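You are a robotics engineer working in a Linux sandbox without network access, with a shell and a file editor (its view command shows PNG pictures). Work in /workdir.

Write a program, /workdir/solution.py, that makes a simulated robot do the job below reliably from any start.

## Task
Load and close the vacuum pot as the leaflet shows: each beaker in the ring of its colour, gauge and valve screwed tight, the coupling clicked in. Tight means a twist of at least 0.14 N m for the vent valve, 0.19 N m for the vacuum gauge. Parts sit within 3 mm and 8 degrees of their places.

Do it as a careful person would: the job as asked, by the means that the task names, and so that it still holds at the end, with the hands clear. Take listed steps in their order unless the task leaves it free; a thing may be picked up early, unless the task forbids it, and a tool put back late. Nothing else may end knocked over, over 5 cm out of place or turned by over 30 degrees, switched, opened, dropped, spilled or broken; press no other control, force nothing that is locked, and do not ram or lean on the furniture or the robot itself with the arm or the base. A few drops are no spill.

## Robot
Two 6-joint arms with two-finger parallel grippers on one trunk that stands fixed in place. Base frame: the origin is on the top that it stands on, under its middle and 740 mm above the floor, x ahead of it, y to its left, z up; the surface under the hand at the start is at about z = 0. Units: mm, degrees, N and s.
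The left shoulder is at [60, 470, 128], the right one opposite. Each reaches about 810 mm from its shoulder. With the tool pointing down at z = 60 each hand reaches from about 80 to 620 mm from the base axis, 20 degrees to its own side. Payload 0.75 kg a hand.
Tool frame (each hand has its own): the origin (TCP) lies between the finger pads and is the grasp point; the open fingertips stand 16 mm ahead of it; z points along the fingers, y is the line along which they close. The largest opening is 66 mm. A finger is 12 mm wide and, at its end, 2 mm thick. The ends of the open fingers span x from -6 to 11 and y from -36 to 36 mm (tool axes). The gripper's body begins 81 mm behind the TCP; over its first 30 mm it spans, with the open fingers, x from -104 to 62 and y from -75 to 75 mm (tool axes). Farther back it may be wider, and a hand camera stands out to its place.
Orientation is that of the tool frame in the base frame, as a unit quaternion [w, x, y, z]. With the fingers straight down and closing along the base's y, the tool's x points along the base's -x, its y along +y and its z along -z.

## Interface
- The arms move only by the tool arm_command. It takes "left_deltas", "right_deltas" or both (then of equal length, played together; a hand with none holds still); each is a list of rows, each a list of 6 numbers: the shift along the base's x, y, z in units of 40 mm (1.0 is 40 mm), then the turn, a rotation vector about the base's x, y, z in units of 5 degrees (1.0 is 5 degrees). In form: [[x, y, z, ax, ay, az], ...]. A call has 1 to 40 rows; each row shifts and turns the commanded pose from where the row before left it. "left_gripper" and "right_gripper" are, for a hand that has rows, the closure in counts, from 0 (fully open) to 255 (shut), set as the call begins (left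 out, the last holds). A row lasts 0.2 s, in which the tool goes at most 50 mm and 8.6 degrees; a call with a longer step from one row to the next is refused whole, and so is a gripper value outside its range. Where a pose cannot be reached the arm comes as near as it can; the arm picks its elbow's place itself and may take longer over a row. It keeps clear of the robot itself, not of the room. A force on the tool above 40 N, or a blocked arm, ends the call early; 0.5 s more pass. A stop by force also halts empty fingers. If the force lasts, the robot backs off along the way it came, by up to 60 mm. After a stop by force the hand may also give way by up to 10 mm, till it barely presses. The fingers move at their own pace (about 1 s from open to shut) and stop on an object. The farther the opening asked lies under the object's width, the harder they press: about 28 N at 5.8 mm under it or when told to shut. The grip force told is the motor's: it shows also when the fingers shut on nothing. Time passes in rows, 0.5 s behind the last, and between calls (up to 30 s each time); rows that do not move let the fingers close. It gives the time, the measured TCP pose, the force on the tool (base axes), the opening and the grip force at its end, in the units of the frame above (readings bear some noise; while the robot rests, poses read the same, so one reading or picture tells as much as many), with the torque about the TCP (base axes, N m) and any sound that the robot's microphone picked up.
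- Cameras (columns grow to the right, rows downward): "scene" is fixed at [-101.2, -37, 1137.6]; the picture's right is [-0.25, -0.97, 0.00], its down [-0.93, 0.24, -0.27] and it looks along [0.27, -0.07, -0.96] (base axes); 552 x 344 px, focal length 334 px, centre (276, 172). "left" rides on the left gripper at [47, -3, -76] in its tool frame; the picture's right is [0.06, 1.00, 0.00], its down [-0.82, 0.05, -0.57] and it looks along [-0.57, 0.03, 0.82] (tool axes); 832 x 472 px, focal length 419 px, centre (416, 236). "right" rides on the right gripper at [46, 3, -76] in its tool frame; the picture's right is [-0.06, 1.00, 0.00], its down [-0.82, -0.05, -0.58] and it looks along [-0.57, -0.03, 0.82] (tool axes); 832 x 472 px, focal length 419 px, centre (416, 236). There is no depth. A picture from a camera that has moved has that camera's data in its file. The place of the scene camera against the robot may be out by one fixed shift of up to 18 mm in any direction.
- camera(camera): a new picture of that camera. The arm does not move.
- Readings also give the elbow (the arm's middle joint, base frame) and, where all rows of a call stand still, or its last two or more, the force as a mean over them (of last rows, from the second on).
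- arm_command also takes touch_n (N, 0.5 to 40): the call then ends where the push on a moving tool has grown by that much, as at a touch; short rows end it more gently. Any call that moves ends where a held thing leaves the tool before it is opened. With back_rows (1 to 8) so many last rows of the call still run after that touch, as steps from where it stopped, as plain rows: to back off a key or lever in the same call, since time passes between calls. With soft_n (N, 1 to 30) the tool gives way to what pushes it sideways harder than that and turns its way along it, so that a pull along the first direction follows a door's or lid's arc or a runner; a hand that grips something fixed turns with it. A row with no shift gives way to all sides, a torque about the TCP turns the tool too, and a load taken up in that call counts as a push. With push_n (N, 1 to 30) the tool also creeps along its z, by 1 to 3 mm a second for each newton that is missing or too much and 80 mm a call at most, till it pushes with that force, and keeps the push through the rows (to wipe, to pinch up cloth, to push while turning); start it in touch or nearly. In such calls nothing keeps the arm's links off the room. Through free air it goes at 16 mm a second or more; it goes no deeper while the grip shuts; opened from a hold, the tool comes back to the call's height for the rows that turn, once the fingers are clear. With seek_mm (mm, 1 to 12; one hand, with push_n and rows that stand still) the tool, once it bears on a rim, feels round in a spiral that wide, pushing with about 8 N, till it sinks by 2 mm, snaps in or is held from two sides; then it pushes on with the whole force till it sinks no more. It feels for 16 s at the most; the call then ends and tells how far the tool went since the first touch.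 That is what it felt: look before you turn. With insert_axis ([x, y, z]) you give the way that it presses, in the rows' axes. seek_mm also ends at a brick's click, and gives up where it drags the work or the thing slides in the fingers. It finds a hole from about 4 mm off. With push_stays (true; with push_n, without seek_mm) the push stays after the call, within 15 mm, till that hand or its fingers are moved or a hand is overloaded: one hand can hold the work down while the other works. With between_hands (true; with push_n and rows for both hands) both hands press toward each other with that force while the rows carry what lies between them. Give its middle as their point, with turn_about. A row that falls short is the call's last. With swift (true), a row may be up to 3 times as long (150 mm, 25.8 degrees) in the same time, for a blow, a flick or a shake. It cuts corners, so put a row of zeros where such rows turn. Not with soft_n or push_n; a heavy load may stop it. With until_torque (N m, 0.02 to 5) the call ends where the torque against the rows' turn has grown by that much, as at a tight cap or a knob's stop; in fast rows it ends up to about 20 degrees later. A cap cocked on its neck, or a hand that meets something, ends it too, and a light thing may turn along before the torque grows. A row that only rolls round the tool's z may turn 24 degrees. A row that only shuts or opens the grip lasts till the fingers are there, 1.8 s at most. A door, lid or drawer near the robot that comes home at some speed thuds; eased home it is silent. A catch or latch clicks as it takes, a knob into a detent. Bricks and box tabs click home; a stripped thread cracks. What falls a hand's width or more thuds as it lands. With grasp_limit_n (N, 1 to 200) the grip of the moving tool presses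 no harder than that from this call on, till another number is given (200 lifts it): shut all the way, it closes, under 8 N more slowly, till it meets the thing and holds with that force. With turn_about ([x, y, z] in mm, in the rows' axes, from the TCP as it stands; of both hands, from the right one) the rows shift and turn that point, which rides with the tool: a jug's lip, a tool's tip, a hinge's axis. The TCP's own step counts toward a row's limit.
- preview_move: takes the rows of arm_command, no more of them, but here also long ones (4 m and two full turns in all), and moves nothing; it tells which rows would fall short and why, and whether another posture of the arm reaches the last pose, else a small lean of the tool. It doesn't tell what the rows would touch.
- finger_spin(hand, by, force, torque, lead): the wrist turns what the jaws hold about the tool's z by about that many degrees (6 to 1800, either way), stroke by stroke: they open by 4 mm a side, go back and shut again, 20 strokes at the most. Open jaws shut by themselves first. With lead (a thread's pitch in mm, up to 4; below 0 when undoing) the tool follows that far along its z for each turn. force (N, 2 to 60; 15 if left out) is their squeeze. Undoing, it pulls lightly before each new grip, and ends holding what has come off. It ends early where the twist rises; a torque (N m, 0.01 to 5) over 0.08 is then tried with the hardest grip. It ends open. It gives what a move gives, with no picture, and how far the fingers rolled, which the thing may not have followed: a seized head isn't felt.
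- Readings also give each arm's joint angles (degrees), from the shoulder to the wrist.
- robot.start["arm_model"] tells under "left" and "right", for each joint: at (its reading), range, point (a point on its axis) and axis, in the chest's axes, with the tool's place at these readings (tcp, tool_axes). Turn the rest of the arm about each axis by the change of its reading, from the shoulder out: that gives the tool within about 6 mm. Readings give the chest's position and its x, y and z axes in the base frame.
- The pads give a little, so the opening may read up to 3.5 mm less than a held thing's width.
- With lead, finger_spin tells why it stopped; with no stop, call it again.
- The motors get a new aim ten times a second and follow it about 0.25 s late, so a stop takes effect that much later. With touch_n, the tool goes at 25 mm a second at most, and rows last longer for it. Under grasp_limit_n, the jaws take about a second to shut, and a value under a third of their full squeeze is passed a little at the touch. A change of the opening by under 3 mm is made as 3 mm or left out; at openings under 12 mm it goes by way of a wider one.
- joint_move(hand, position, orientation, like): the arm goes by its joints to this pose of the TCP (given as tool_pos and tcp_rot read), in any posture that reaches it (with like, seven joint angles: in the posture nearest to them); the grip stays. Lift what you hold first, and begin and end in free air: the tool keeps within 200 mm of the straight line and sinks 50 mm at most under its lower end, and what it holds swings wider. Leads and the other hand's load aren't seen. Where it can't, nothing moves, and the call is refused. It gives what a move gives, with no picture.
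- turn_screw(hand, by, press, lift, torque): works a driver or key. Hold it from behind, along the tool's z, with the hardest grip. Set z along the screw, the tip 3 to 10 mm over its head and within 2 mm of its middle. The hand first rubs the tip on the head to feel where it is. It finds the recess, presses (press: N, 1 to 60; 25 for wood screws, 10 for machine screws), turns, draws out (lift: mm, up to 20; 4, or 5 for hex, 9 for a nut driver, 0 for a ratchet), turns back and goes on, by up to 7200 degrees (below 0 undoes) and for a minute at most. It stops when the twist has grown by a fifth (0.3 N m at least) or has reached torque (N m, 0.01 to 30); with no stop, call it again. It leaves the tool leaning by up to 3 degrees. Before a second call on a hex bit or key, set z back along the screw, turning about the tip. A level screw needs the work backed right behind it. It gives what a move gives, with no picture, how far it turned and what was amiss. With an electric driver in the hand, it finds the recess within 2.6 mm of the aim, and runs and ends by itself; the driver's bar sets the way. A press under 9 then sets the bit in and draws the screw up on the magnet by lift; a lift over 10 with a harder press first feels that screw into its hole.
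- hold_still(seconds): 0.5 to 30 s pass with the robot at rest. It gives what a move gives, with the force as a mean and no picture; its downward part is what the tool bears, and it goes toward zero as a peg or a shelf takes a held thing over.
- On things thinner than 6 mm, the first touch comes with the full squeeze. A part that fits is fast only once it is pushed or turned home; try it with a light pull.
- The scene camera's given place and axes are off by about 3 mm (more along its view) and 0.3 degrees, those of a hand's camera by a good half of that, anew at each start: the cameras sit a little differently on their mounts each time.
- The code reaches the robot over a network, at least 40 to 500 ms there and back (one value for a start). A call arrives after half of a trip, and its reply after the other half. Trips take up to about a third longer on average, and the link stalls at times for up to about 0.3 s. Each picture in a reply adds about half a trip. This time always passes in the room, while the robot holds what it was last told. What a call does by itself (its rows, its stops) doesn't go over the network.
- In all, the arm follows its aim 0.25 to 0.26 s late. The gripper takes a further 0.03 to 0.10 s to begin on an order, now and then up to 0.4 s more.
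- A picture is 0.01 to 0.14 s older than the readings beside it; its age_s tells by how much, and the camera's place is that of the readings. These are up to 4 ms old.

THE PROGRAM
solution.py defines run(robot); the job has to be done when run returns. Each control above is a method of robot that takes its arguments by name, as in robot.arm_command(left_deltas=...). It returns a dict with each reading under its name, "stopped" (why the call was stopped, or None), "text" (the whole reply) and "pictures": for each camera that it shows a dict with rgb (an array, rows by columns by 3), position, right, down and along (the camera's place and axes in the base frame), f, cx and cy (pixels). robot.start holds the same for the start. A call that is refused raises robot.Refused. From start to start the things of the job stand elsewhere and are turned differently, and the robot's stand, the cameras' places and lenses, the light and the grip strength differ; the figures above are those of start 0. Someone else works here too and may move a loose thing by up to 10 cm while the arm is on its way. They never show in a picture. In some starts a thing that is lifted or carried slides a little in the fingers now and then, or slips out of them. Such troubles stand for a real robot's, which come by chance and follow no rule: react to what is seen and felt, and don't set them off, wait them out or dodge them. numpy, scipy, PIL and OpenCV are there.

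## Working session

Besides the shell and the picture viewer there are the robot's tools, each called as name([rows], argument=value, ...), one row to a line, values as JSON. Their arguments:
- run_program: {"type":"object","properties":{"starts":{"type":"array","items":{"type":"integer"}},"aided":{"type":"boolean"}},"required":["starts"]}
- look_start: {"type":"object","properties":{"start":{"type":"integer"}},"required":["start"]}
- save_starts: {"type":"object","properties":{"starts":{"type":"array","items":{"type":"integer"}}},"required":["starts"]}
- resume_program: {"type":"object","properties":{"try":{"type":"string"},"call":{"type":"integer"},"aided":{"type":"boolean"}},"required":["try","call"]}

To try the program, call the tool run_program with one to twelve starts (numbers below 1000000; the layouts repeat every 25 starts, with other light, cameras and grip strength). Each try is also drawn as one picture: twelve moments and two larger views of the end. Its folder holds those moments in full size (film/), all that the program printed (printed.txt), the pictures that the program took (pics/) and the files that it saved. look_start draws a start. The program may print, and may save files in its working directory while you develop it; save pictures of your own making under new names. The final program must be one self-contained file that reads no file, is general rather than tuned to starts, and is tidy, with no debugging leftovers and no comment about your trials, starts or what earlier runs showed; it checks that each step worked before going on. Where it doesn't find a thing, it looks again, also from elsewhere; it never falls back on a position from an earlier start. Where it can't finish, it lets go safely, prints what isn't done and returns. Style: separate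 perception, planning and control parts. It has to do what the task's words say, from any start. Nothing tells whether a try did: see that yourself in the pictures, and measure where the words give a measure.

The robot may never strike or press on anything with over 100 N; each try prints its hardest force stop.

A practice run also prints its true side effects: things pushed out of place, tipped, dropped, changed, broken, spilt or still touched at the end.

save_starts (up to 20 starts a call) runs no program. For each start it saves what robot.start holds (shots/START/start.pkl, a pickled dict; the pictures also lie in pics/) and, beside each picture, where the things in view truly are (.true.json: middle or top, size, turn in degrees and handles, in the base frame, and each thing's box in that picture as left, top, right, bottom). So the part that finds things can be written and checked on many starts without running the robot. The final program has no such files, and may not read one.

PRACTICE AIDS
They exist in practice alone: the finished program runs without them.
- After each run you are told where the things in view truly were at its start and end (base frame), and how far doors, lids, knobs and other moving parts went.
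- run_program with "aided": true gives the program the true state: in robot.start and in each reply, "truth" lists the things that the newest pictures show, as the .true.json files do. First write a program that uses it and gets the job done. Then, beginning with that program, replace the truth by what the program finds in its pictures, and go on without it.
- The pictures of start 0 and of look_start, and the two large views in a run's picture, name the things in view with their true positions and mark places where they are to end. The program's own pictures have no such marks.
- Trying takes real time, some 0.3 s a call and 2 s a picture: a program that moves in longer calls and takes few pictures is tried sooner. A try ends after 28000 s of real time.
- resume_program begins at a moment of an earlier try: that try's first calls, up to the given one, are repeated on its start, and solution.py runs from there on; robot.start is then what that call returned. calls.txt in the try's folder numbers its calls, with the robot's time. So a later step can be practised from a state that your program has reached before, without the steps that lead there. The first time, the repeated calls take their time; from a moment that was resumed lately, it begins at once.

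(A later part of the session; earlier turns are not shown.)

```bash
cd /workdir; cat src/50_job.py
```

```text
# --------------------------------------------------------------------------------------
# The job
# --------------------------------------------------------------------------------------

class Job:
    """The leaflet's steps, each one checked by eye and done again if need be."""

    ATTEMPTS = 8
    ENTRY_TRIES = 8
    STANDING_DRIFTS = (variances(0.3, 0, 0, 0.2), variances(3, 0, 0, 0.8))
    HELD_DRIFTS = (in_grip(0.15, 0.05, 0.2, 0.2), in_grip(1.5, 0.3, 2, 1), in_grip(5, 0.5, 6, 4))

    def __init__(self, robot):
        self.arms = {side: Arm(robot, side) for side in SIDES}
        self.pot = Thing("pot", POT, 0.0)
        self.carrier = Thing("carrier", CARRIER, BOARD_TOP)
        self.lid = Thing("lid", LID, BOARD_TOP)
        self.ring = Thing("sealing ring", RING, BOARD_TOP)
        self.beakers = [Thing(f"{colour} beaker", RED_BEAKER if colour == "red" else PLAIN_BEAKER, BOARD_TOP)
                        for colour, _ in SEATS]
        self.parts = [Carrier(self.carrier, self.pot, [0, 0, 8.3]),
                      *(Beaker(beaker, self.carrier, [*seat, 4.0]) for beaker, (_, seat) in zip(self.beakers, SEATS)),
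                      Ring(self.ring, self.pot, [0, 0, 69.0]),
                      Lid(self.lid, self.pot, [0, 0, 68.0]),
                      Gauge(Thing("vacuum gauge", GAUGE, BOARD_TOP + 7), self.lid, 0.0),
                      Valve(Thing("vent valve", VALVE, BOARD_TOP + 7), self.lid, PORT_SPACING),
                      Coupling(Thing("hose coupling", COUPLING, BOARD_TOP + 3), self.lid, -PORT_SPACING)]
        self.scene = Scene([arm.calibration for arm in self.arms.values()],
                           [self.pot] + [part.thing for part in self.parts])

    # Looking

    def tour(self, arm, poses):
        """Pictures from each of the poses."""
        pictures = []
        for tool in poses:
            arm.travel(tool, TRAVEL_HEIGHT - 40, 45)
            pictures.append(arm.snap())
        return pictures

    def rest(self, arm):
        if not arm.is_at(rest_pose(arm.side), (20, 20, 10, 10)):
            arm.travel(rest_pose(arm.side), TRAVEL_HEIGHT, 45)

    def other(self, arm):
        return self.arms["left" if arm.side == "right" else "right"]

    def survey(self):
        """Calibrate each arm on a large thing and find all things; looks round again while something is missing."""
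        pictures = {side: [] for side in SIDES}
        anchors = {"left": self.carrier, "right": self.ring}
        calibrated = set()
        for turned in (0, 15, -15):
            for side, arm in self.arms.items():
                pictures[side] = self.tour(arm, survey_poses(arm, turned))
                self.rest(arm)
                if side not in calibrated:
                    anchors[side].place = pose([150, -250 * MIRROR[side], BOARD_TOP])
                    if self.scene.calibrate(anchors[side], pictures[side]):
                        calibrated.add(side)
                        self.scene.put(anchors[side], anchors[side].place, STANDING)
                        self.scene.discover(anchors[side], pictures[side][-4:], 5)
            if len(calibrated) == len(SIDES):
                self.discover_all(pictures)
                for roughness in (3, 1):
                    self.scene.reconcile(pictures["left"] + pictures["right"], roughness)
                if all(thing.known for thing in self.scene.things) and self.tell_white_from_grey(pictures["right"] + pictures["left"]):
                    return
        raise Setback("not found: " + ", ".join(thing.name for thing in self.scene.things if not thing.known))

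    def discover_all(self, pictures):
        """Search each half of the table, first for the things with most to show."""
        for thing in sorted(self.scene.things, key=lambda thing: thing.shape is PLAIN_BEAKER):
            for side in SIDES if thing is self.lid else SIDES[::-1]:
                if not thing.known:
                    middle = [150, 0 if thing is self.pot else -250 * MIRROR[side], thing.foot_z]
                    self.scene.put(thing, pose(middle), STANDING)
                    thing.known = self.scene.discover(thing, pictures[side], SEARCH_REACH)

    def tell_white_from_grey(self, pictures):
        white, grey = (beaker for beaker in self.beakers if beaker.shape is PLAIN_BEAKER)
        gaps = np.array([self.scene.resin_brightness(white, picture) - self.scene.resin_brightness(grey, picture)
                         for picture in pictures])
        gaps = gaps[np.isfinite(gaps)]
        if len(gaps) and np.median(gaps) < 0:
            places = white.place, grey.place
            self.scene.put(white, places[1], STANDING)
            self.scene.put(grey, places[0], STANDING)
        return len(gaps) > 0

    def find_again(self, thing):
        """Look from several sides for a thing that is no longer where it was. The closed pot is known by its lid."""
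        landmark = self.lid if thing is self.pot and self.lid.base else thing
        before = upright(thing.pose, thing.position[2])
        arm = self.arms["left" if thing.position[1] > 0 else "right"]
        if any(other.holder is arm for other in self.scene.things):
            arm = self.other(arm)
        self.rest(self.other(arm))
        arm.grip(FULL_OPENING)
        for count, reach in ((3, 115), (len(SURVEY), SEARCH_REACH)):
            pictures = self.tour(arm, poses_showing(arm, before[:3, 3], count))
            for height in dict.fromkeys([before[2, 3], thing.foot_z]):
                self.scene.put(thing, at_height(before, height), variances(2, 4, 0.05, 2))
                thing.known = (self.scene.discover(landmark, pictures, reach)
                               and landmark in self.scene.track([landmark], pictures, self.STANDING_DRIFTS))
                if thing.known:
                    return
        raise Setback(f"the {thing.name} is nowhere to be seen")

    def look(self, arms, *things):
        """Bring the places of the things up to date and return those that showed.

        It is a setback if a thing does not show, unless it is seated on something that does.
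        """
        pictures, shown = [arm.snap() for arm in arms], []
        for thing in things:
            members = thing.stack if thing in self.seated else [thing]
            found = self.scene.track(members, pictures, self.HELD_DRIFTS if thing.holder else self.STANDING_DRIFTS)
            if not found:
                members[-1].known = thing.holder is not None
                raise Setback(f"the {thing.name} is not where it was")
            shown += found
        return shown

    @property
    def seated(self):
        return [self.pot] + [part.thing for part in self.parts if part.engaged and not part.thing.holder]

    # Picking up and letting go

    def grasp_for(self, part):
        """The best grasp that the arm can take, as a pose against the part's position."""
        neighbours = [thing for thing in self.scene.things
                      if thing.known and thing is not part.thing and thing.shape.radius < 30]
        for tool in part.grasps(neighbours):
            if part.arm.is_free(tool):
                return shifted(tool, -part.thing.position)
        raise Setback(f"the {part.thing.name} is out of reach")

    def pick(self, part):
        """Come down on a part, looking all the way, grip it and lift it."""
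        arm, thing = part.arm, part.thing

        def over(height):
            return arm.raised(shifted(grasp, thing.position), height)

        arm.take_aim()
        arm.grip(FULL_OPENING)
        grasp = shifted(part.grasps([])[0], -thing.position)
        arm.travel(over(100), TRAVEL_HEIGHT)
        self.look([arm], thing)
        grasp = self.grasp_for(part)
        arm.move(over(45))
        self.look([arm], thing)
        arm.grip(part.opening)
        arm.settle(over(45), (1.5, 4, 1, 2))
        arm.move(shifted(grasp, thing.position), 15)
        self.look([arm], thing)
        arm.settle(shifted(grasp, thing.position), (0.7, 1.0, 0.8, 2), tries=6)
        self.take(part, part.grip_force)
        arm.load, arm.clicked = part.weight, False
        part.picked_at, part.search = arm.tool, SeatSearch(part.play)
        self.scene.loosen(thing, part.sagging)
        arm.move(arm.raised(arm.tool, 30), 8)

    def take(self, part, force, width=None):
        """Close the fingers on a part."""
        arm, width = part.arm, width or part.width
        for _ in range(3):
            arm.grip(0, force)
            if arm.opening < width + 1.5:
                break
        if abs(arm.opening - width) > 3.5:
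            opening = arm.opening
            arm.grip(part.opening)
            raise Setback(f"the fingers stopped at {opening} mm, which is not the {part.thing.name}")
        self.scene.put(part.thing, inverse(arm.tool) @ part.thing.pose, part.unsteady, arm)

    def let_go(self, part, spread):
        """Open the fingers; the part may settle by `spread`, and what it rests on may have been jostled."""
        arm, to_base = part.arm, inverse(part.base.pose)
        arm.load, part.released_at = 0.0, to_base @ arm.tool
        self.scene.put(part.thing, to_base @ part.thing.pose, spread, base=part.base)
        self.scene.loosen(part.base, variances(0.5, 0, 0, 0.4))
        arm.grip(part.release_opening or part.opening)

    # Bringing a part to its seat

    def carrying_height(self, part):
        """The TCP's height at which the held part clears what stands in and on the pot."""
        top = max(thing.position[2] + thing.shape.height for thing in self.seated)
        return top + 22 + (part.arm.tool[2, 3] - part.thing.position[2])

    def choose_heading(self, part):
        for part.heading in part.headings():
            if part.arm.reaches(part.holding_pose(part.depth + 5)):
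                return
        raise Setback(f"the place for the {part.thing.name} is out of reach")

    def line_up(self, part, arms, lift, drop=0.0):
        """Hold the part, as the cameras see it, so that sinking by `drop` brings it to `lift` over its seat."""
        arm, thing = part.arm, part.thing
        if not arm.is_near(part.holding_pose(lift, drop)):
            height = self.carrying_height(part)
            arm.travel(arm.lifted(part.holding_pose(lift, drop), height), height, 25)
            self.look(arms, thing, part.base)
        if not arm.is_at(part.holding_pose(lift, drop), (3, 3, 2, 8), thing.place[:3, 3]):
            arm.move(part.holding_pose(lift, drop), 12)
        for _ in range(6):
            self.look(arms, thing, part.base)
            if arm.is_at(part.holding_pose(lift, drop), np.multiply(part.slack, 1.4), thing.place[:3, 3]):
                return
            arm.settle(part.holding_pose(lift, drop), part.slack, thing.place[:3, 3], tries=16)

    def enter(self, part, arms):
        """Bring a part's foot past the mouth of its seat, feeling round the place that the cameras show."""
        arm = part.arm
        self.choose_heading(part)
        if part.clearance:
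            self.line_up(part, arms, part.clearance)
        for _ in range(self.ENTRY_TRIES):
            self.line_up(part, arms, part.depth, 7.0)
            arm.sink(-4.0 - part.insertion(), 3.0)
            arm.settle(part.holding_pose(part.depth, -part.insertion()), part.last_slack, part.thing.place[:3, 3])
            arm.sink(part.free_depth - part.insertion(), 3.0)
            shift, _, yaw = part.deviation()
            if self.goes_in(part, arms):
                return
            part.search.missed(np.r_[shift[:2], yaw])
            arm.back_off(7.0 + part.insertion())
        raise Setback(f"the {part.thing.name} does not enter its place")

    def goes_in(self, part, arms):
        """Whether a part that has been let down on its mouth has entered; a fitting that rubs gets a light push."""
        if part.insertion() < 1.0:
            return False
        for _ in range(3):
            if isinstance(part, Fitting) and part.insertion() < part.free_depth - 1.0:
                part.arm.press(5.0)
        self.look(arms, part.thing)
        return part.has_entered()

    def set_down(self, part, arms):
        """Lower a part that has entered the rest of the way, and let it go on its seat."""
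        arm, thing = part.arm, part.thing
        if part.depth - part.insertion() > 10:
            arm.move(part.holding_pose(0, 4), 6, free=False)
            self.look(arms, thing)
        if part.depth - part.insertion() > 3:
            arm.settle(part.holding_pose(0, 4), part.slack, thing.place[:3, 3], 4)
        arm.sink(part.depth - part.insertion() + 0.5, 2.5)
        if not part.is_seated(4.0):
            raise Setback(f"the {thing.name} is caught above its seat")
        part.engaged = True
        self.let_go(part, variances(1.0, 1.5, 0.8, 1.0))

    def inspect(self, part, arms):
        """Draw back and see whether the part sits where it should; a loose one that does not is to be picked again."""
        arm, thing = part.arm, part.thing
        released = part.base.pose @ part.released_at
        view = arm.lifted(released, part.target()[2, 3] + part.grip_height + 35)
        if arm.is_near(released):
            arm.move(view, 12)
        else:
            arm.travel(view, TRAVEL_HEIGHT)
        arm.grip(FULL_OPENING)
        thing.known = thing in self.look(arms, thing) or part.fastened
        if not (thing.known and part.is_seated(4.0 if part.fastened else 2.8)):
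            part.engaged = part.fastened
            raise Setback(f"the {thing.name} does not sit right")
        self.scene.put(thing, upright(thing.place, part.seat[2, 3]), variances(0.5, 0.15, 0.05, 0.4), base=part.base)
        part.placed = True

    # Fastening

    def regrip(self, part):
        """Bring the open fingers round a fitting that stands in its port."""
        arm = part.arm
        if not arm.is_at(part.regrip_pose(), (3, 4, 2, 8)):
            arm.grip(part.release_opening)
            arm.travel(part.regrip_pose(), TRAVEL_HEIGHT, 12)
        self.look([arm], part.thing)
        arm.settle(part.regrip_pose(), (0.6, 2.0, 0.8, 8))

    def screw_in(self, part):
        """Turn stroke by stroke until the fitting is tight; one that has slid in the fingers is first gripped anew."""
        for _ in range(12):
            if part.thing.holder is None:
                self.regrip(part)
            if not part.has_slid():
                self.stroke(part)
            part.engaged = True
            self.let_go(part, variances(0.7, 1.0, 0.5, 0.1))
            if part.fastened:
                return
            part.arm.roll(-part.STROKE / 2 - part.arm.rolled)
        raise Setback(f"the {part.thing.name} does not come tight")

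    def stroke(self, part):
        """Run a fitting in with a light grip, which spares the lid, or near its seat tighten it with a firm one."""
        arm = part.arm
        angle = part.STROKE / 2 - arm.rolled
        last = part.turned + angle > part.TURN - 60
        self.take(part, FIRM if last else part.running_force)
        arm.press(4.0)
        if last:
            self.tighten(part)
            return
        arm.roll(angle, part.PITCH * angle / 360)
        if not part.turned:
            self.check_thread(part, angle)
        part.turned += angle

    def check_thread(self, part, angle):
        """The first stroke must have drawn the fitting in; if not, it is undone before the fingers let go."""
        self.scene.loosen(part.thing, part.unsteady)
        self.look([part.arm], part.thing)
        if part.insertion() < part.free_depth - 1.0:
            part.engaged = False
            part.arm.roll(-angle - 10)
            self.take(part, FIRM)
            raise Setback(f"the thread of the {part.thing.name} does not take")

    def tighten(self, part):
        """Turn on in small steps until the twist has grown well over what counts as tight."""
        arm = part.arm
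        free = max(part.TURN - part.turned - 60, 0)
        if free:
            arm.roll(free, part.PITCH * free / 360)
        part.turned += free
        while not part.fastened and arm.rolled < part.STROKE / 2 + 5:
            step = 2.0 if part.tightness() > 0.4 else 4.0
            arm.roll(step, part.PITCH * step / 360)
            part.turned += step
            part.twists.append(arm.twist)
            part.fastened = part.tightness() >= 1.45

    def click_in(self, part):
        """Push the coupling in until it stands firm, take a better hold and push on until it clicks."""
        arm = part.arm

        def push(forces, depth=np.inf):
            for force in forces:
                if not arm.clicked and part.insertion() < depth:
                    arm.press(force)

        for _ in range(3):
            if not part.engaged:
                push((8, 10, 12, 14, 17, 20), part.depth - 3.5)
                self.look([arm], part.thing)
                part.engaged = arm.clicked or part.insertion() > 7.0
        if not part.engaged:
            raise Setback(f"the {part.thing.name} sticks in the mouth of its port")
        if part.thing.holder:
            self.let_go(part, variances(0.7, 1.0, 1.5, 0.1))
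        if not arm.clicked:
            self.regrip(part)
            self.take(part, FIRM, part.BARB_WIDTH)
            push((10, 14, 18, 22, 24, 26, 28, 30, 32, 34, 36))
            self.let_go(part, variances(0.7, 1.5, 1.0, 0.1))
        if not arm.clicked:
            raise Setback(f"the {part.thing.name} does not click")
        part.fastened = True
        self.scene.put(part.thing, part.seat, variances(0.7, 0.4, 1.0, 0.1), base=part.base)

    # The steps

    def attempt(self, part, watched):
        """Go on with a part from where it stands; the other hand's camera looks on if the work is `watched`."""
        for thing in (self.pot, part.thing):
            if not thing.known:
                self.find_again(thing)
        part.arm = part.arm or self.arms["left" if part.thing.position[1] > 0 else "right"]
        arms, other = [part.arm], self.other(part.arm)
        if watched:
            arms.append(other)
            other.grip(FULL_OPENING)
            other.travel(watch_pose(other.side, part.target()[:3, 3]), TRAVEL_HEIGHT)
        else:
            self.rest(other)
        if not part.engaged:
            if part.thing.holder is None:
                self.pick(part)
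            self.enter(part, arms)
        if isinstance(part, Threaded) and not part.fastened:
            self.screw_in(part)
        elif isinstance(part, Coupling) and not part.fastened:
            self.click_in(part)
        elif not part.engaged:
            self.set_down(part, arms)
        self.inspect(part, arms)

    def recover(self, part):
        """After a setback: notice what has left the fingers and get the hand clear."""
        arm = part.arm
        if part.thing.holder:
            arm.relax()
        if part.thing.holder and part.engaged:
            self.let_go(part, variances(0.7, 2.5, 1.0, 0.1))
        if part.thing.holder and arm.opening < 4:
            self.let_go(part, STANDING)
            part.thing.known = False
        if arm and arm.tool[2, 3] < TRAVEL_HEIGHT - 30:
            arm.back_off(12)

    def fit(self, part):
        for setbacks in range(self.ATTEMPTS):
            try:
                return self.attempt(part, part.watched or setbacks >= 3)
            except Setback as setback:
                print(f"Setback: {setback}.")
                with contextlib.suppress(Setback):
                    self.recover(part)
        raise Setback(f"the {part.thing.name} could not be fitted")

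    def put_back(self, part):
        """Set a part that is still in the hand down where it came from, unless it stands in its port."""
        arm = part.arm
        with contextlib.suppress(Setback):
            if not part.engaged:
                above = arm.above(part.picked_at, 8)
                arm.travel(above, self.carrying_height(part), 20)
                arm.settle(above, part.slack)
                arm.sink(10, 3.0)
        self.let_go(part, STANDING)

    def withdraw(self):
        """Leave both hands empty and clear of the work."""
        for part in self.parts:
            with contextlib.suppress(Setback):
                if part.thing.holder:
                    self.put_back(part)
        for arm in sorted(self.arms.values(), key=lambda arm: abs(arm.tool[1, 3]), reverse=True):
            with contextlib.suppress(Setback):
                self.rest(arm)

    def run(self):
        self.survey()
        for part in self.parts:
            self.fit(part)


def run(robot):
    job = Job(robot)
    try:
        job.run()
        print("The vacuum pot is loaded and closed.")
    except (Setback, np.linalg.LinAlgError) as failure:
        print(f"Giving up: {failure}. Not done:", ", ".join(part.thing.name for part in job.parts if not part.placed))
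    job.withdraw()
```

```bash
cd /workdir; cat dev/wrap.py dev/build.py dev/tr.sh dev/sum.sh dev/ed.py dev/off.py dev/sv.py; ls runs | tail -30; df -h /workdir /tmp
```

```text
# ---- development wrapper ----
import pickle,time,base64,traceback,zlib
np.set_printoptions(suppress=True,linewidth=220,precision=1)
TN={'pot':'vacuum pot','carrier':'beaker carrier','lid':'acrylic lid','sealing ring':'sealing ring','red beaker':'red resin beaker','white beaker':'white resin beaker','grey beaker':'grey resin beaker','vacuum gauge':'vacuum gauge','vent valve':'vent valve','hose coupling':'hose coupling'}
class Rec:
    def __init__(s,robot):
        s.r=robot; s.start=robot.start; s.Refused=robot.Refused; s.clock=0; s.n=s.n0=0; s.truth=[]; s.f=open('trace.txt','w'); s.g=open('log.pk','wb'); s.t0=time.time()
    def say(s,*a): print('%d %.0f'%(s.n,s.clock),*a,file=s.f,flush=True)
    def __getattr__(s,n):
        def f(**k):
            if s.n-s.n0>LIMIT: raise SystemError('call limit')
            rep=getattr(s.r,n)(**k); s.n+=1; s.clock=rep.get('clock',s.clock)
            if n=='camera': s.truth=rep.get('truth') or []; s.shot=rep['pictures'][k['camera']]
            x=[l for l in rep.get('text','').split('\n') if not l.startswith(('left','right','chest','clock')) and l]
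            if n!='camera' and n!='preview_move' and (x or rep.get('stopped')): s.say('   reply',n,x,rep.get('stopped'))
            return rep
        return f
def state_of(job):
    return dict(cal={s:(a.calibration.mount,a.calibration.errors.copy(),a.bias.copy(),a.load,a.joints.copy(),a.opening,a.aim.copy(),a.calibration.mount_readings) for s,a in job.arms.items()},cov=job.scene.covariance.astype(np.float32),
      things=[(t.place,t.holder.side if t.holder else job.scene.things.index(t.base) if t.base else None,t.known) for t in job.scene.things],parts=[dict({k:getattr(p,k) for k in ('placed','fastened','engaged','turned','heading','picked_at','released_at') if hasattr(p,k)},arm=p.arm and p.arm.side) for p in job.parts])
def restore(job,st):
    for s,a in job.arms.items(): a.calibration.mount,a.calibration.errors,a.bias,a.load=st['cal'][s][:4]; a.calibration.mount_readings=(st['cal'][s]+(1,))[7]
    job.scene.covariance=st['cov'].astype(float)
    for t,(p,h,k) in zip(job.scene.things,st['things']): t.place,t.holder,t.base,t.known=p,job.arms.get(h),job.scene.things[h] if isinstance(h,int) else None,k
    for p,d in zip(job.parts,st['parts']):
        if isinstance(d,tuple): d=dict(placed=d[0],fastened=d[1],turned=d[2],engaged=d[0] or d[2]>0,arm=d[3][0],picked_at=d[3][1])
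        p.__dict__.update(d,arm=job.arms.get(d['arm']))
def instrument(R):
    def true(t):
        c=[x for x in R.truth if x['name']==TN[t.name]]
        if not c: return ''
        c=min(c,key=lambda x:np.hypot(*(np.array(x['centre'][:2])-t.position[:2])))
        m=apply(t.pose,[0,0,(c['foot_top_z'][1]-c['foot_top_z'][0])/2])
        return 'TRUE-est %s y%.0f t%d z%d'%(np.array(c['centre'])-m,wrap(c['yaw']+90-yaw_of(t.pose)) if t.shape.keyed else 0,c['tilt'],c['foot_top_z'][0])
    def hook(cls,name,after=None,before=None):
        old=getattr(cls,name)
        def new(self,*a,**k):
            if before: before(self,*a,**k)
            r=old(self,*a,**k)
            if after: after(self,r,*a,**k)
            return r
        setattr(cls,name,new)
    def observe(S,t,p):
        si=S.sight(t,p); su=S.fuse(t,si) if si else -1
        R.say('  obs',t.name,'H' if t.holder else '',p.calibration.side[0],'#%d'%p.n,'sup %.2f n%d s%.0f'%(si.support,si.count,su) if si else 'NONE',t.position,'tilt %.1f'%tilt_of(t.pose),true(t))
        return si is not None and su<S.GATE
    Scene.observe=observe
    def snapped(arm,p):
        job=R.job; p.n=R.n; sh=dict(R.shot); sh['rgb']=cv2.imencode('.png',np.asarray(sh['rgb'],np.uint8),[cv2.IMWRITE_PNG_COMPRESSION,1])[1]
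        pickle.dump((R.n,arm.side,sh,R.truth,state_of(job)),R.g); R.g.flush()
    hook(Arm,'snap',snapped)
    def st(A): return '%s %s h%.0f f%s tw%.2f w%.1f'%(A.side[0],A.tool[:3,3],heading_of(A.tool),A.force.round(),A.twist,A.opening)
    hook(Arm,'move',lambda A,r,g,*a,**k:R.say(' move',st(A),'e',-pose_error(A.tool,g)[:3]))
    hook(Arm,'settle',lambda A,r,g,s,point=(0,0,0),*a,**k:R.say(' settle',st(A),'e',-pose_error(A.tool,g,point)))
    for n in ('sink','roll','press','grip','back_off'): hook(Arm,n,lambda A,r,*a,n=n,**k:R.say(' '+n,np.round(a,1),st(A)))
    for n in ('pick','set_down','enter','screw_in','click_in','inspect','recover','line_up'):
        hook(Job,n,before=lambda J,p,*a,n=n,**k:R.say(n.upper(),p.thing.name,'real %.0f'%(time.time()-R.t0),(a[1:],p.search.aim) if n=='line_up' else ''))
    hook(Job,'find_again',before=lambda J,t:R.say('FIND',t.name),after=lambda J,r,t:R.say('FOUND',t.name,t.position,true(t)))
    def save(J,p,tag='fit'): pickle.dump(state_of(J),open('state_%d.pkl'%R.n,'wb')); R.say('CHECKPOINT',R.n,tag,p.thing.name)
    hook(Job,'fit',before=save)
    for n in ('enter','screw_in','click_in'): hook(Job,n,before=lambda J,p,*a,n=n:save(J,p,n))
    hook(Job,'inspect',lambda J,r,p,a:R.say('PLACED',p.thing.name,p.deviation()[0],'%.1f %.1f'%p.deviation()[1:]))
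    hook(Job,'goes_in',lambda J,r,p,a:R.say('ENTERED' if r else 'MISSED',p.thing.name,p.deviation()[0],'%.1f %.1f ins %.1f'%(*p.deviation()[1:],p.insertion()),'grip',apply(p.thing.place,[0,0,p.grip_height]),'%.1f'%tilt_of(p.thing.place)))
    hook(Job,'tighten',lambda J,r,p:R.say('TIGHT',p.thing.name,'%.0f %.2f'%(p.turned,p.tightness()),' '.join('%d'%(100*x) for x in p.twists)))
    hook(Job,'survey',lambda J,r:[R.say('  found',t.name,t.position,'%.1f'%yaw_of(t.pose)) for t in J.scene.things])
    jf=open('joints.txt','w'); play=Arm._play
    def played(A,aims,*a,**k):
        import sys as _s
        q=A.joints.copy(); t=A.tool[:3,3]; mid=A._lag(q)[0]; play(A,aims,*a,**k); f=_s._getframe(1); nm=f.f_code.co_name
        if nm=='_follow': nm=f.f_back.f_code.co_name
        F=lambda v:' '.join('%5.2f'%x for x in v)
        print(R.n,A.side[0],nm[:6].ljust(6),'| ask',F(A.aim-q-mid),'| dq',F(A.joints-q),'| dx',F(A.tool[:3,3]-t),'| q',F(A.joints),'| b',F(A.bias[:5]),'| t %.2f'%R.clock,'| lag',F(A.aim-A.joints),'| load %.2f'%A.load,file=jf,flush=True)
    Arm._play=played
    old=Setback.__init__
    def init(e,m): old(e,m); R.say('SETBACK',m)
    Setback.__init__=init
real_run=run
def run(robot):
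    global Job
    R=Rec(robot); instrument(R)
    try:
        if RESUME:
            st=pickle.loads(zlib.decompress(base64.b64decode(RESUME))); R.n=R.n0=st['n']
            robot.start['pictures']={s:dict(position=[0,0,0],right=[1,0,0],down=[0,1,0],along=[0,0,1]) for s in SIDES}
            job=Job(R); restore(job,st); job.survey=lambda:None
            fit=job.fit; job.fit=lambda p:None if p.placed or (STOP and job.parts.index(p)>=STOP) else fit(p)
        else: job=Job(R)
        R.job=job; Job=lambda r:job; real_run(R)
    except Exception:
        R.say(traceback.format_exc()); print(traceback.format_exc()[-300:])
    R.say('END real %.0f cpu %.0f'%(time.time()-R.t0,time.process_time()))
import sys,glob,pickle,zlib,base64
src=''.join(open(f).read() for f in sorted(glob.glob('/workdir/src/*.py')))
if sys.argv[1]=='dev':
    res=None; stop=0
    if len(sys.argv)>2:
        st=pickle.load(open(glob.glob('/workdir/runs/%s*/state_%s.pkl'%(sys.argv[2],sys.argv[3]))[0],'rb')); st['n']=int(sys.argv[3]); res=base64.b64encode(zlib.compress(pickle.dumps(st))).decode()
        stop=int(sys.argv[4]) if len(sys.argv)>4 else 0
    src+=open('/workdir/dev/wrap.py').read()+'RESUME=%r\nSTOP=%d\nLIMIT=%s\n'%(res,stop,__import__('os').environ.get('LIMIT',1800))
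if __import__('os').environ.get('EXP'): src+=open('/workdir/dev/'+__import__('os').environ['EXP']).read()
compile(src,'s','exec'); open('/workdir/solution.py','w').write(src)
#!/bin/bash
# tr.sh RUNGLOB : compact trace
cat /workdir/runs/$1*/trace.txt | sed 's/  */ /g; s/\[ /[/g; s/ \]/]/g; s/\. / /g; s/\.\]/]/g; s/-0\.\([0-9]\)/-.\1/g; s/ 0\.\([0-9]\)/ .\1/g; s/TRUE-est/T/; s/ beaker//'
#!/bin/bash
# sum.sh RUNGLOB : key events
for d in /workdir/runs/$1*; do echo "== $(basename $d)"; /workdir/dev/tr.sh $(basename $d) | grep -E "^[0-9]+ [0-9]+ (${2:-SETBACK|MISSED|FOUND|TIGHT|END})|Error|^  File" | cut -c1-${3:-150}; done
def edit(f,*pairs):
    f='/workdir/'+f; s=open(f).read()
    for a,b in zip(pairs[::2],pairs[1::2]):
        if isinstance(a,tuple):
            i=s.index(a[0]); j=s.index(a[1],i+1) if a[1] else len(s); s=s[:i]+b+s[j:]
        else:
            assert s.count(a)==1,(s.count(a),a); s=s.replace(a,b)
    open(f,'w').write(s)
import pickle,glob,sys,time,os
src=''.join(open(f).read() for f in sorted(glob.glob('/workdir/src/*.py')))
open('/tmp/sol.py','w').write(src); sys.path.insert(0,'/tmp')
exec(compile(src,'/tmp/sol.py','exec'))
np.set_printoptions(suppress=True,linewidth=220,precision=2)
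def mkcal(s,m):
    c=Calibration(s); c.mount=m; return c
def load_survey(d):
    log=pickle.load(open(d+'/log.pkl','rb')); st=log[0][2]
    cal={s:mkcal(s,inverse(forward(s,read_joints(st,s))[0])@camera_pose(st['pictures'][s])) for s in SIDES}
    pics=[];last=st
    for n,k,r in log:
        if 'left_tool_pos' in r: last=r
        if n=='camera' and k['camera']!='scene':
            s=k['camera']; p=Picture(r['pictures'][s],cal[s],last[s+'_gripper_width']); p.truth=r.get('truth'); p.last=last; pics.append(p)
    return cal,pics,log
def overlay(p,items,sc=1):
    im=cv2.resize(p.rgb.astype(np.uint8),None,fx=sc,fy=sc,interpolation=cv2.INTER_CUBIC)
    for u,col in items:
        for a,b in (u+.5)*sc-.5:
            if abs(a)<9000 and abs(b)<9000: cv2.circle(im,(int(a*16),int(b*16)),10,col,-1,cv2.LINE_AA,4)
    return im
def mosaic(ims,cols,sc=1,f='/workdir/pics/v.png',rot=True):
    ims=[cv2.resize(np.ascontiguousarray(i[::-1,::-1]) if rot else i,None,fx=sc,fy=sc,interpolation=cv2.INTER_AREA) for i in ims]
    while len(ims)%cols: ims.append(np.zeros_like(ims[0]))
    cv2.imwrite(f,np.vstack([np.hstack(ims[i:i+cols]) for i in range(0,len(ims),cols)])[:,:,::-1])
DIRS=['/workdir/runs/030_start0']+sorted(glob.glob('/workdir/runs/031_*'))
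TN={'pot':'vacuum pot','carrier':'beaker carrier','lid':'acrylic lid','ring':'sealing ring','red1':'red resin beaker','red2':'red resin beaker','pl1':'white resin beaker|grey resin beaker','pl2':'white resin beaker|grey resin beaker','gauge':'vacuum gauge','valve':'vent valve','coupling':'hose coupling'}
def make_things(): return {n:Thing(n,s,z) for n,s,z in (('pot',POT,0),('carrier',CARRIER,8),('lid',LID,8),('ring',RING,8),('red1',RED_BEAKER,8),('red2',RED_BEAKER,8),('gauge',GAUGE,15),('valve',VALVE,15),('coupling',COUPLING,11),('pl1',PLAIN_BEAKER,8),('pl2',PLAIN_BEAKER,8))}
def truth_of(log):
    T={}
    for n,k,r in log:
        if n=='camera':
            for nm in set(t['name'] for t in r['truth']):
                ts=[t for t in r['truth'] if t['name']==nm]
                if len(ts)>=len(T.get(nm,[])): T[nm]=ts
    return T
def compare(T,tr):
    A=[];B=[];Y=[];N=[]
    for n,t in T.items():
        if not t.known: continue
        c=min((x for nm in TN[n].split('|') for x in tr[nm]),key=lambda x:np.hypot(*(np.array(x['centre'][:2])-t.position[:2]))); A.append(t.position[:2]);B.append(c['centre'][:2]);N.append(n);Y.append(wrap(yaw_of(t.pose)-c['yaw']-90) if t.shape.keyed else np.nan)
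    A=np.array(A)@[1,1j];B=np.array(B)@[1,1j]; w=np.ones(len(A))
    for i in range(5):
        a,b=np.average(A,weights=w),np.average(B,weights=w); r=np.sum(w*(B-b)*np.conj(A-a)); r/=abs(r); e=(A-a)*r+b-B; w=1/(1+abs(e)**2)
    return {n:(x,y+np.degrees(np.angle(r))) for n,x,y in zip(N,e,Y)}
def load_est(d):
    cal,pics,log=load_survey(d); T=make_things(); S=Scene(cal.values(),T.values()); e,pl,C=pickle.load(open(d+'/est.pkl','rb')); S.covariance=C
    for s in SIDES: cal[s].errors[:]=e[s]
    for n,t in T.items(): t.place=pl[n]; t.known=True
    return cal,pics,log,T,S
def crop(S,t,p,size=300,margin=1.25,draw=True,seen=None):
    seen=t.seen_from(p) if seen is None else seen; pts,tg,num=t.shape.outline(inverse(seen)[:3,3]); h=S.hidden(t,seen,pts,p); u=p.project(apply(seen,pts[~h] if (~h).any() else pts))
    ua=p.project(apply(seen,np.vstack([pts,[0,0,0]]))); c=(ua.min(0)+ua.max(0))/2; r=max((ua.max(0)-ua.min(0)).max()/2*margin,20); k=size/2/r
    M=np.array([[k,0,size/2-k*c[0]],[0,k,size/2-k*c[1]]]); im=cv2.warpAffine(p.rgb,M,(size,size),flags=cv2.INTER_CUBIC); im=np.clip(im*230.0/max(np.percentile(im,99),60),0,255).astype(np.uint8)
    if draw:
        for a,b in u*k+M[:,2]: cv2.circle(im,(int(a*16),int(b*16)),12,(0,255,0),-1,cv2.LINE_AA,4)
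    return im
def load12(run):
    st=pickle.load(open('/workdir/shots/12/start.pkl','rb')); log=pickle.load(open(glob.glob('/workdir/runs/%03d_*'%run)[0]+'/log.pkl','rb'))
    cal={s:mkcal(s,inverse(forward(s,read_joints(st,s))[0])@camera_pose(st['pictures'][s])) for s in SIDES}
    pics=[];last=log[0][2]
    for i,(n,k,r) in enumerate(log):
        if 'left_tool_pos' in r: last=r
        if n=='camera' and k['camera']!='scene' and 'left_tool_pos' in last:
            s=k['camera']; p=Picture(r['pictures'][s],cal[s],last[s+'_gripper_width']); p.truth=r.get('truth'); p.last=last; p.i=i; pics.append(p)
    return cal,pics,log
CAL12={'right':[.25,.23,-.47,-1.02,-1.04,-.78,-5.08,1.74,-.79,-.06,-.21,1.08,1.61,-.75,.07,-.15,-.03],'left':[-.55,-.1,-.06,1.94,1.97,1.33,6.34,2.51,.84,.03,.13,1.02,.62,-.48,-.13,-.02,-.02]}
def scene12(run):
    cal,pics,log=load12(run); T=make_things(); S=Scene(cal.values(),T.values())
    for s in SIDES: cal[s].errors[:]=CAL12[s]; S.forget(cal[s],np.diag((Calibration.SPREAD*0.1)**2))
    return cal,pics,log,T,S
def resid(si,names=None):
    num,res,q,scale,u,n=si.detail; out=[]
    for k in np.unique(num):
        m=(num==k)&(q>0); out.append('%d:%d/%d %+.2f~%.2f'%(k,m.sum(),(num==k).sum(),np.median(res[m]/scale[m]) if m.any() else 0,np.std(res[m]/scale[m]) if m.any() else 0))
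    return ' '.join(out)
NAMES=['pot','carrier','red beaker','white beaker','grey beaker','red beaker 2','ring','lid','gauge','valve','coupling']
class FakeArm:
    def __init__(s,c,j): s.calibration=c; s.joints=j; s.side=c.side
    @property
    def tool(s): return s.calibration.tool(s.joints)
def load_log(run):
    f=open(glob.glob('/workdir/runs/%s*/log.pk'%run)[0],'rb'); L={}
    while 1:
        try: r=pickle.load(f); L[r[0]]=r
        except EOFError: return L
def moment(rec):
    n,side,sh,truth,st=rec; arms={}
    for s in SIDES:
        c=mkcal(s,st['cal'][s][0]); c.errors=st['cal'][s][1].copy(); arms[s]=FakeArm(c,st['cal'][s][4])
    T={n:Thing(n,sp,z) for n,sp,z in zip(NAMES,(POT,CARRIER,RED_BEAKER,PLAIN_BEAKER,PLAIN_BEAKER,RED_BEAKER,RING,LID,GAUGE,VALVE,COUPLING),(0,8,8,8,8,8,8,8,15,15,11))}
    S=Scene([a.calibration for a in arms.values()],T.values()); S.covariance=st['cov'].astype(float); S.truth=truth; S.arms=arms
    for t,(p,h,k) in zip(T.values(),st['things']): t.place,t.holder,t.base,t.known=p,arms.get(h),S.things[h] if isinstance(h,int) else None,k
    sh=dict(sh); sh['rgb']=cv2.imdecode(sh['rgb'],1)
    return S,T,Picture(sh,arms[side].calibration,st['cal'][side][5])
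def draw(S,ts,p):
    it=[]
    for t in ts:
        se=t.seen_from(p); pts,_,_=t.shape.outline(inverse(se)[:3,3]); P=apply(se,pts); ok=~S.hidden(t,se,pts,p)&(P[:,2]>10); sh=p.shows(P)
        it+=[(p.project(P[ok&sh]),(0,255,0)),(p.project(P[ok&~sh]),(0,90,255))]
    return overlay(p,it)
exec(open('/workdir/dev/off.py').read())
import resource
TN2={'pot':'vacuum pot','carrier':'beaker carrier','lid':'acrylic lid','sealing ring':'sealing ring','red beaker':'red resin beaker','white beaker':'white resin beaker','grey beaker':'grey resin beaker'}
class A2(FakeArm):
    def __init__(s,robot,side): s.calibration=Calibration(side); s.side=side; s.joints=np.zeros(6)
Arm=A2
def replay(run):
    f=open(glob.glob('/workdir/runs/%s*/log.pk'%run)[0],'rb'); recs=[pickle.load(f) for i in range(16)]
    J=Job(None); J.rest=lambda a:None; truth={}
    def tour(arm,poses):
        out=[]
        for n,side,sh,tr,st in recs:
            if side==arm.side:
                arm.calibration.mount=st['cal'][side][0]; sh=dict(sh); sh['rgb']=cv2.imdecode(sh['rgb'],1); out.append(Picture(sh,arm.calibration,st['cal'][side][5]))
                for nm in set(x['name'] for x in tr):
                    c=[x for x in tr if x['name']==nm]
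                    if len(c)>=len(truth.get(nm,[])): truth[nm]=c
        return out
    J.tour=tour; t0=time.process_time()
    global survey_poses
    survey_poses=lambda a,t:None
    try: J.survey()
    except Setback as e: print(e)
    E=[]
    for t in J.scene.things:
        c=truth.get(TN2.get(t.name,t.name))
        if c: E.append(min((np.array(x['centre'][:2])-t.position[:2] for x in c),key=np.linalg.norm))
    print(run,'cpu %.0f'%(time.process_time()-t0),'rss',resource.getrusage(0).ru_maxrss//1024,np.round(np.linalg.norm(E-np.median(E,0),axis=1),1) if E else '')
    return J
if __name__=='__main__':
    for r in sys.argv[1:]: replay(r)
031_start112
032_start101
033_start101
033_start102
034_start113
035_start113
036_start113
037_start113
038_start113
039_start113
040_start113
041_start113
042_start113
043_start114
043_start115
043_start116
043_start117
044_start118
044_start119
044_start120
044_start121
045_start118
046_start118
047_start118
048_start119
048_start120
048_start122
048_start123
048_start124
048_start125
Filesystem      Size  Used Avail Use% Mounted on
/dev/vda        252G  5.9G   76G   8% /
/dev/vda        252G  5.9G   76G   8% /
```

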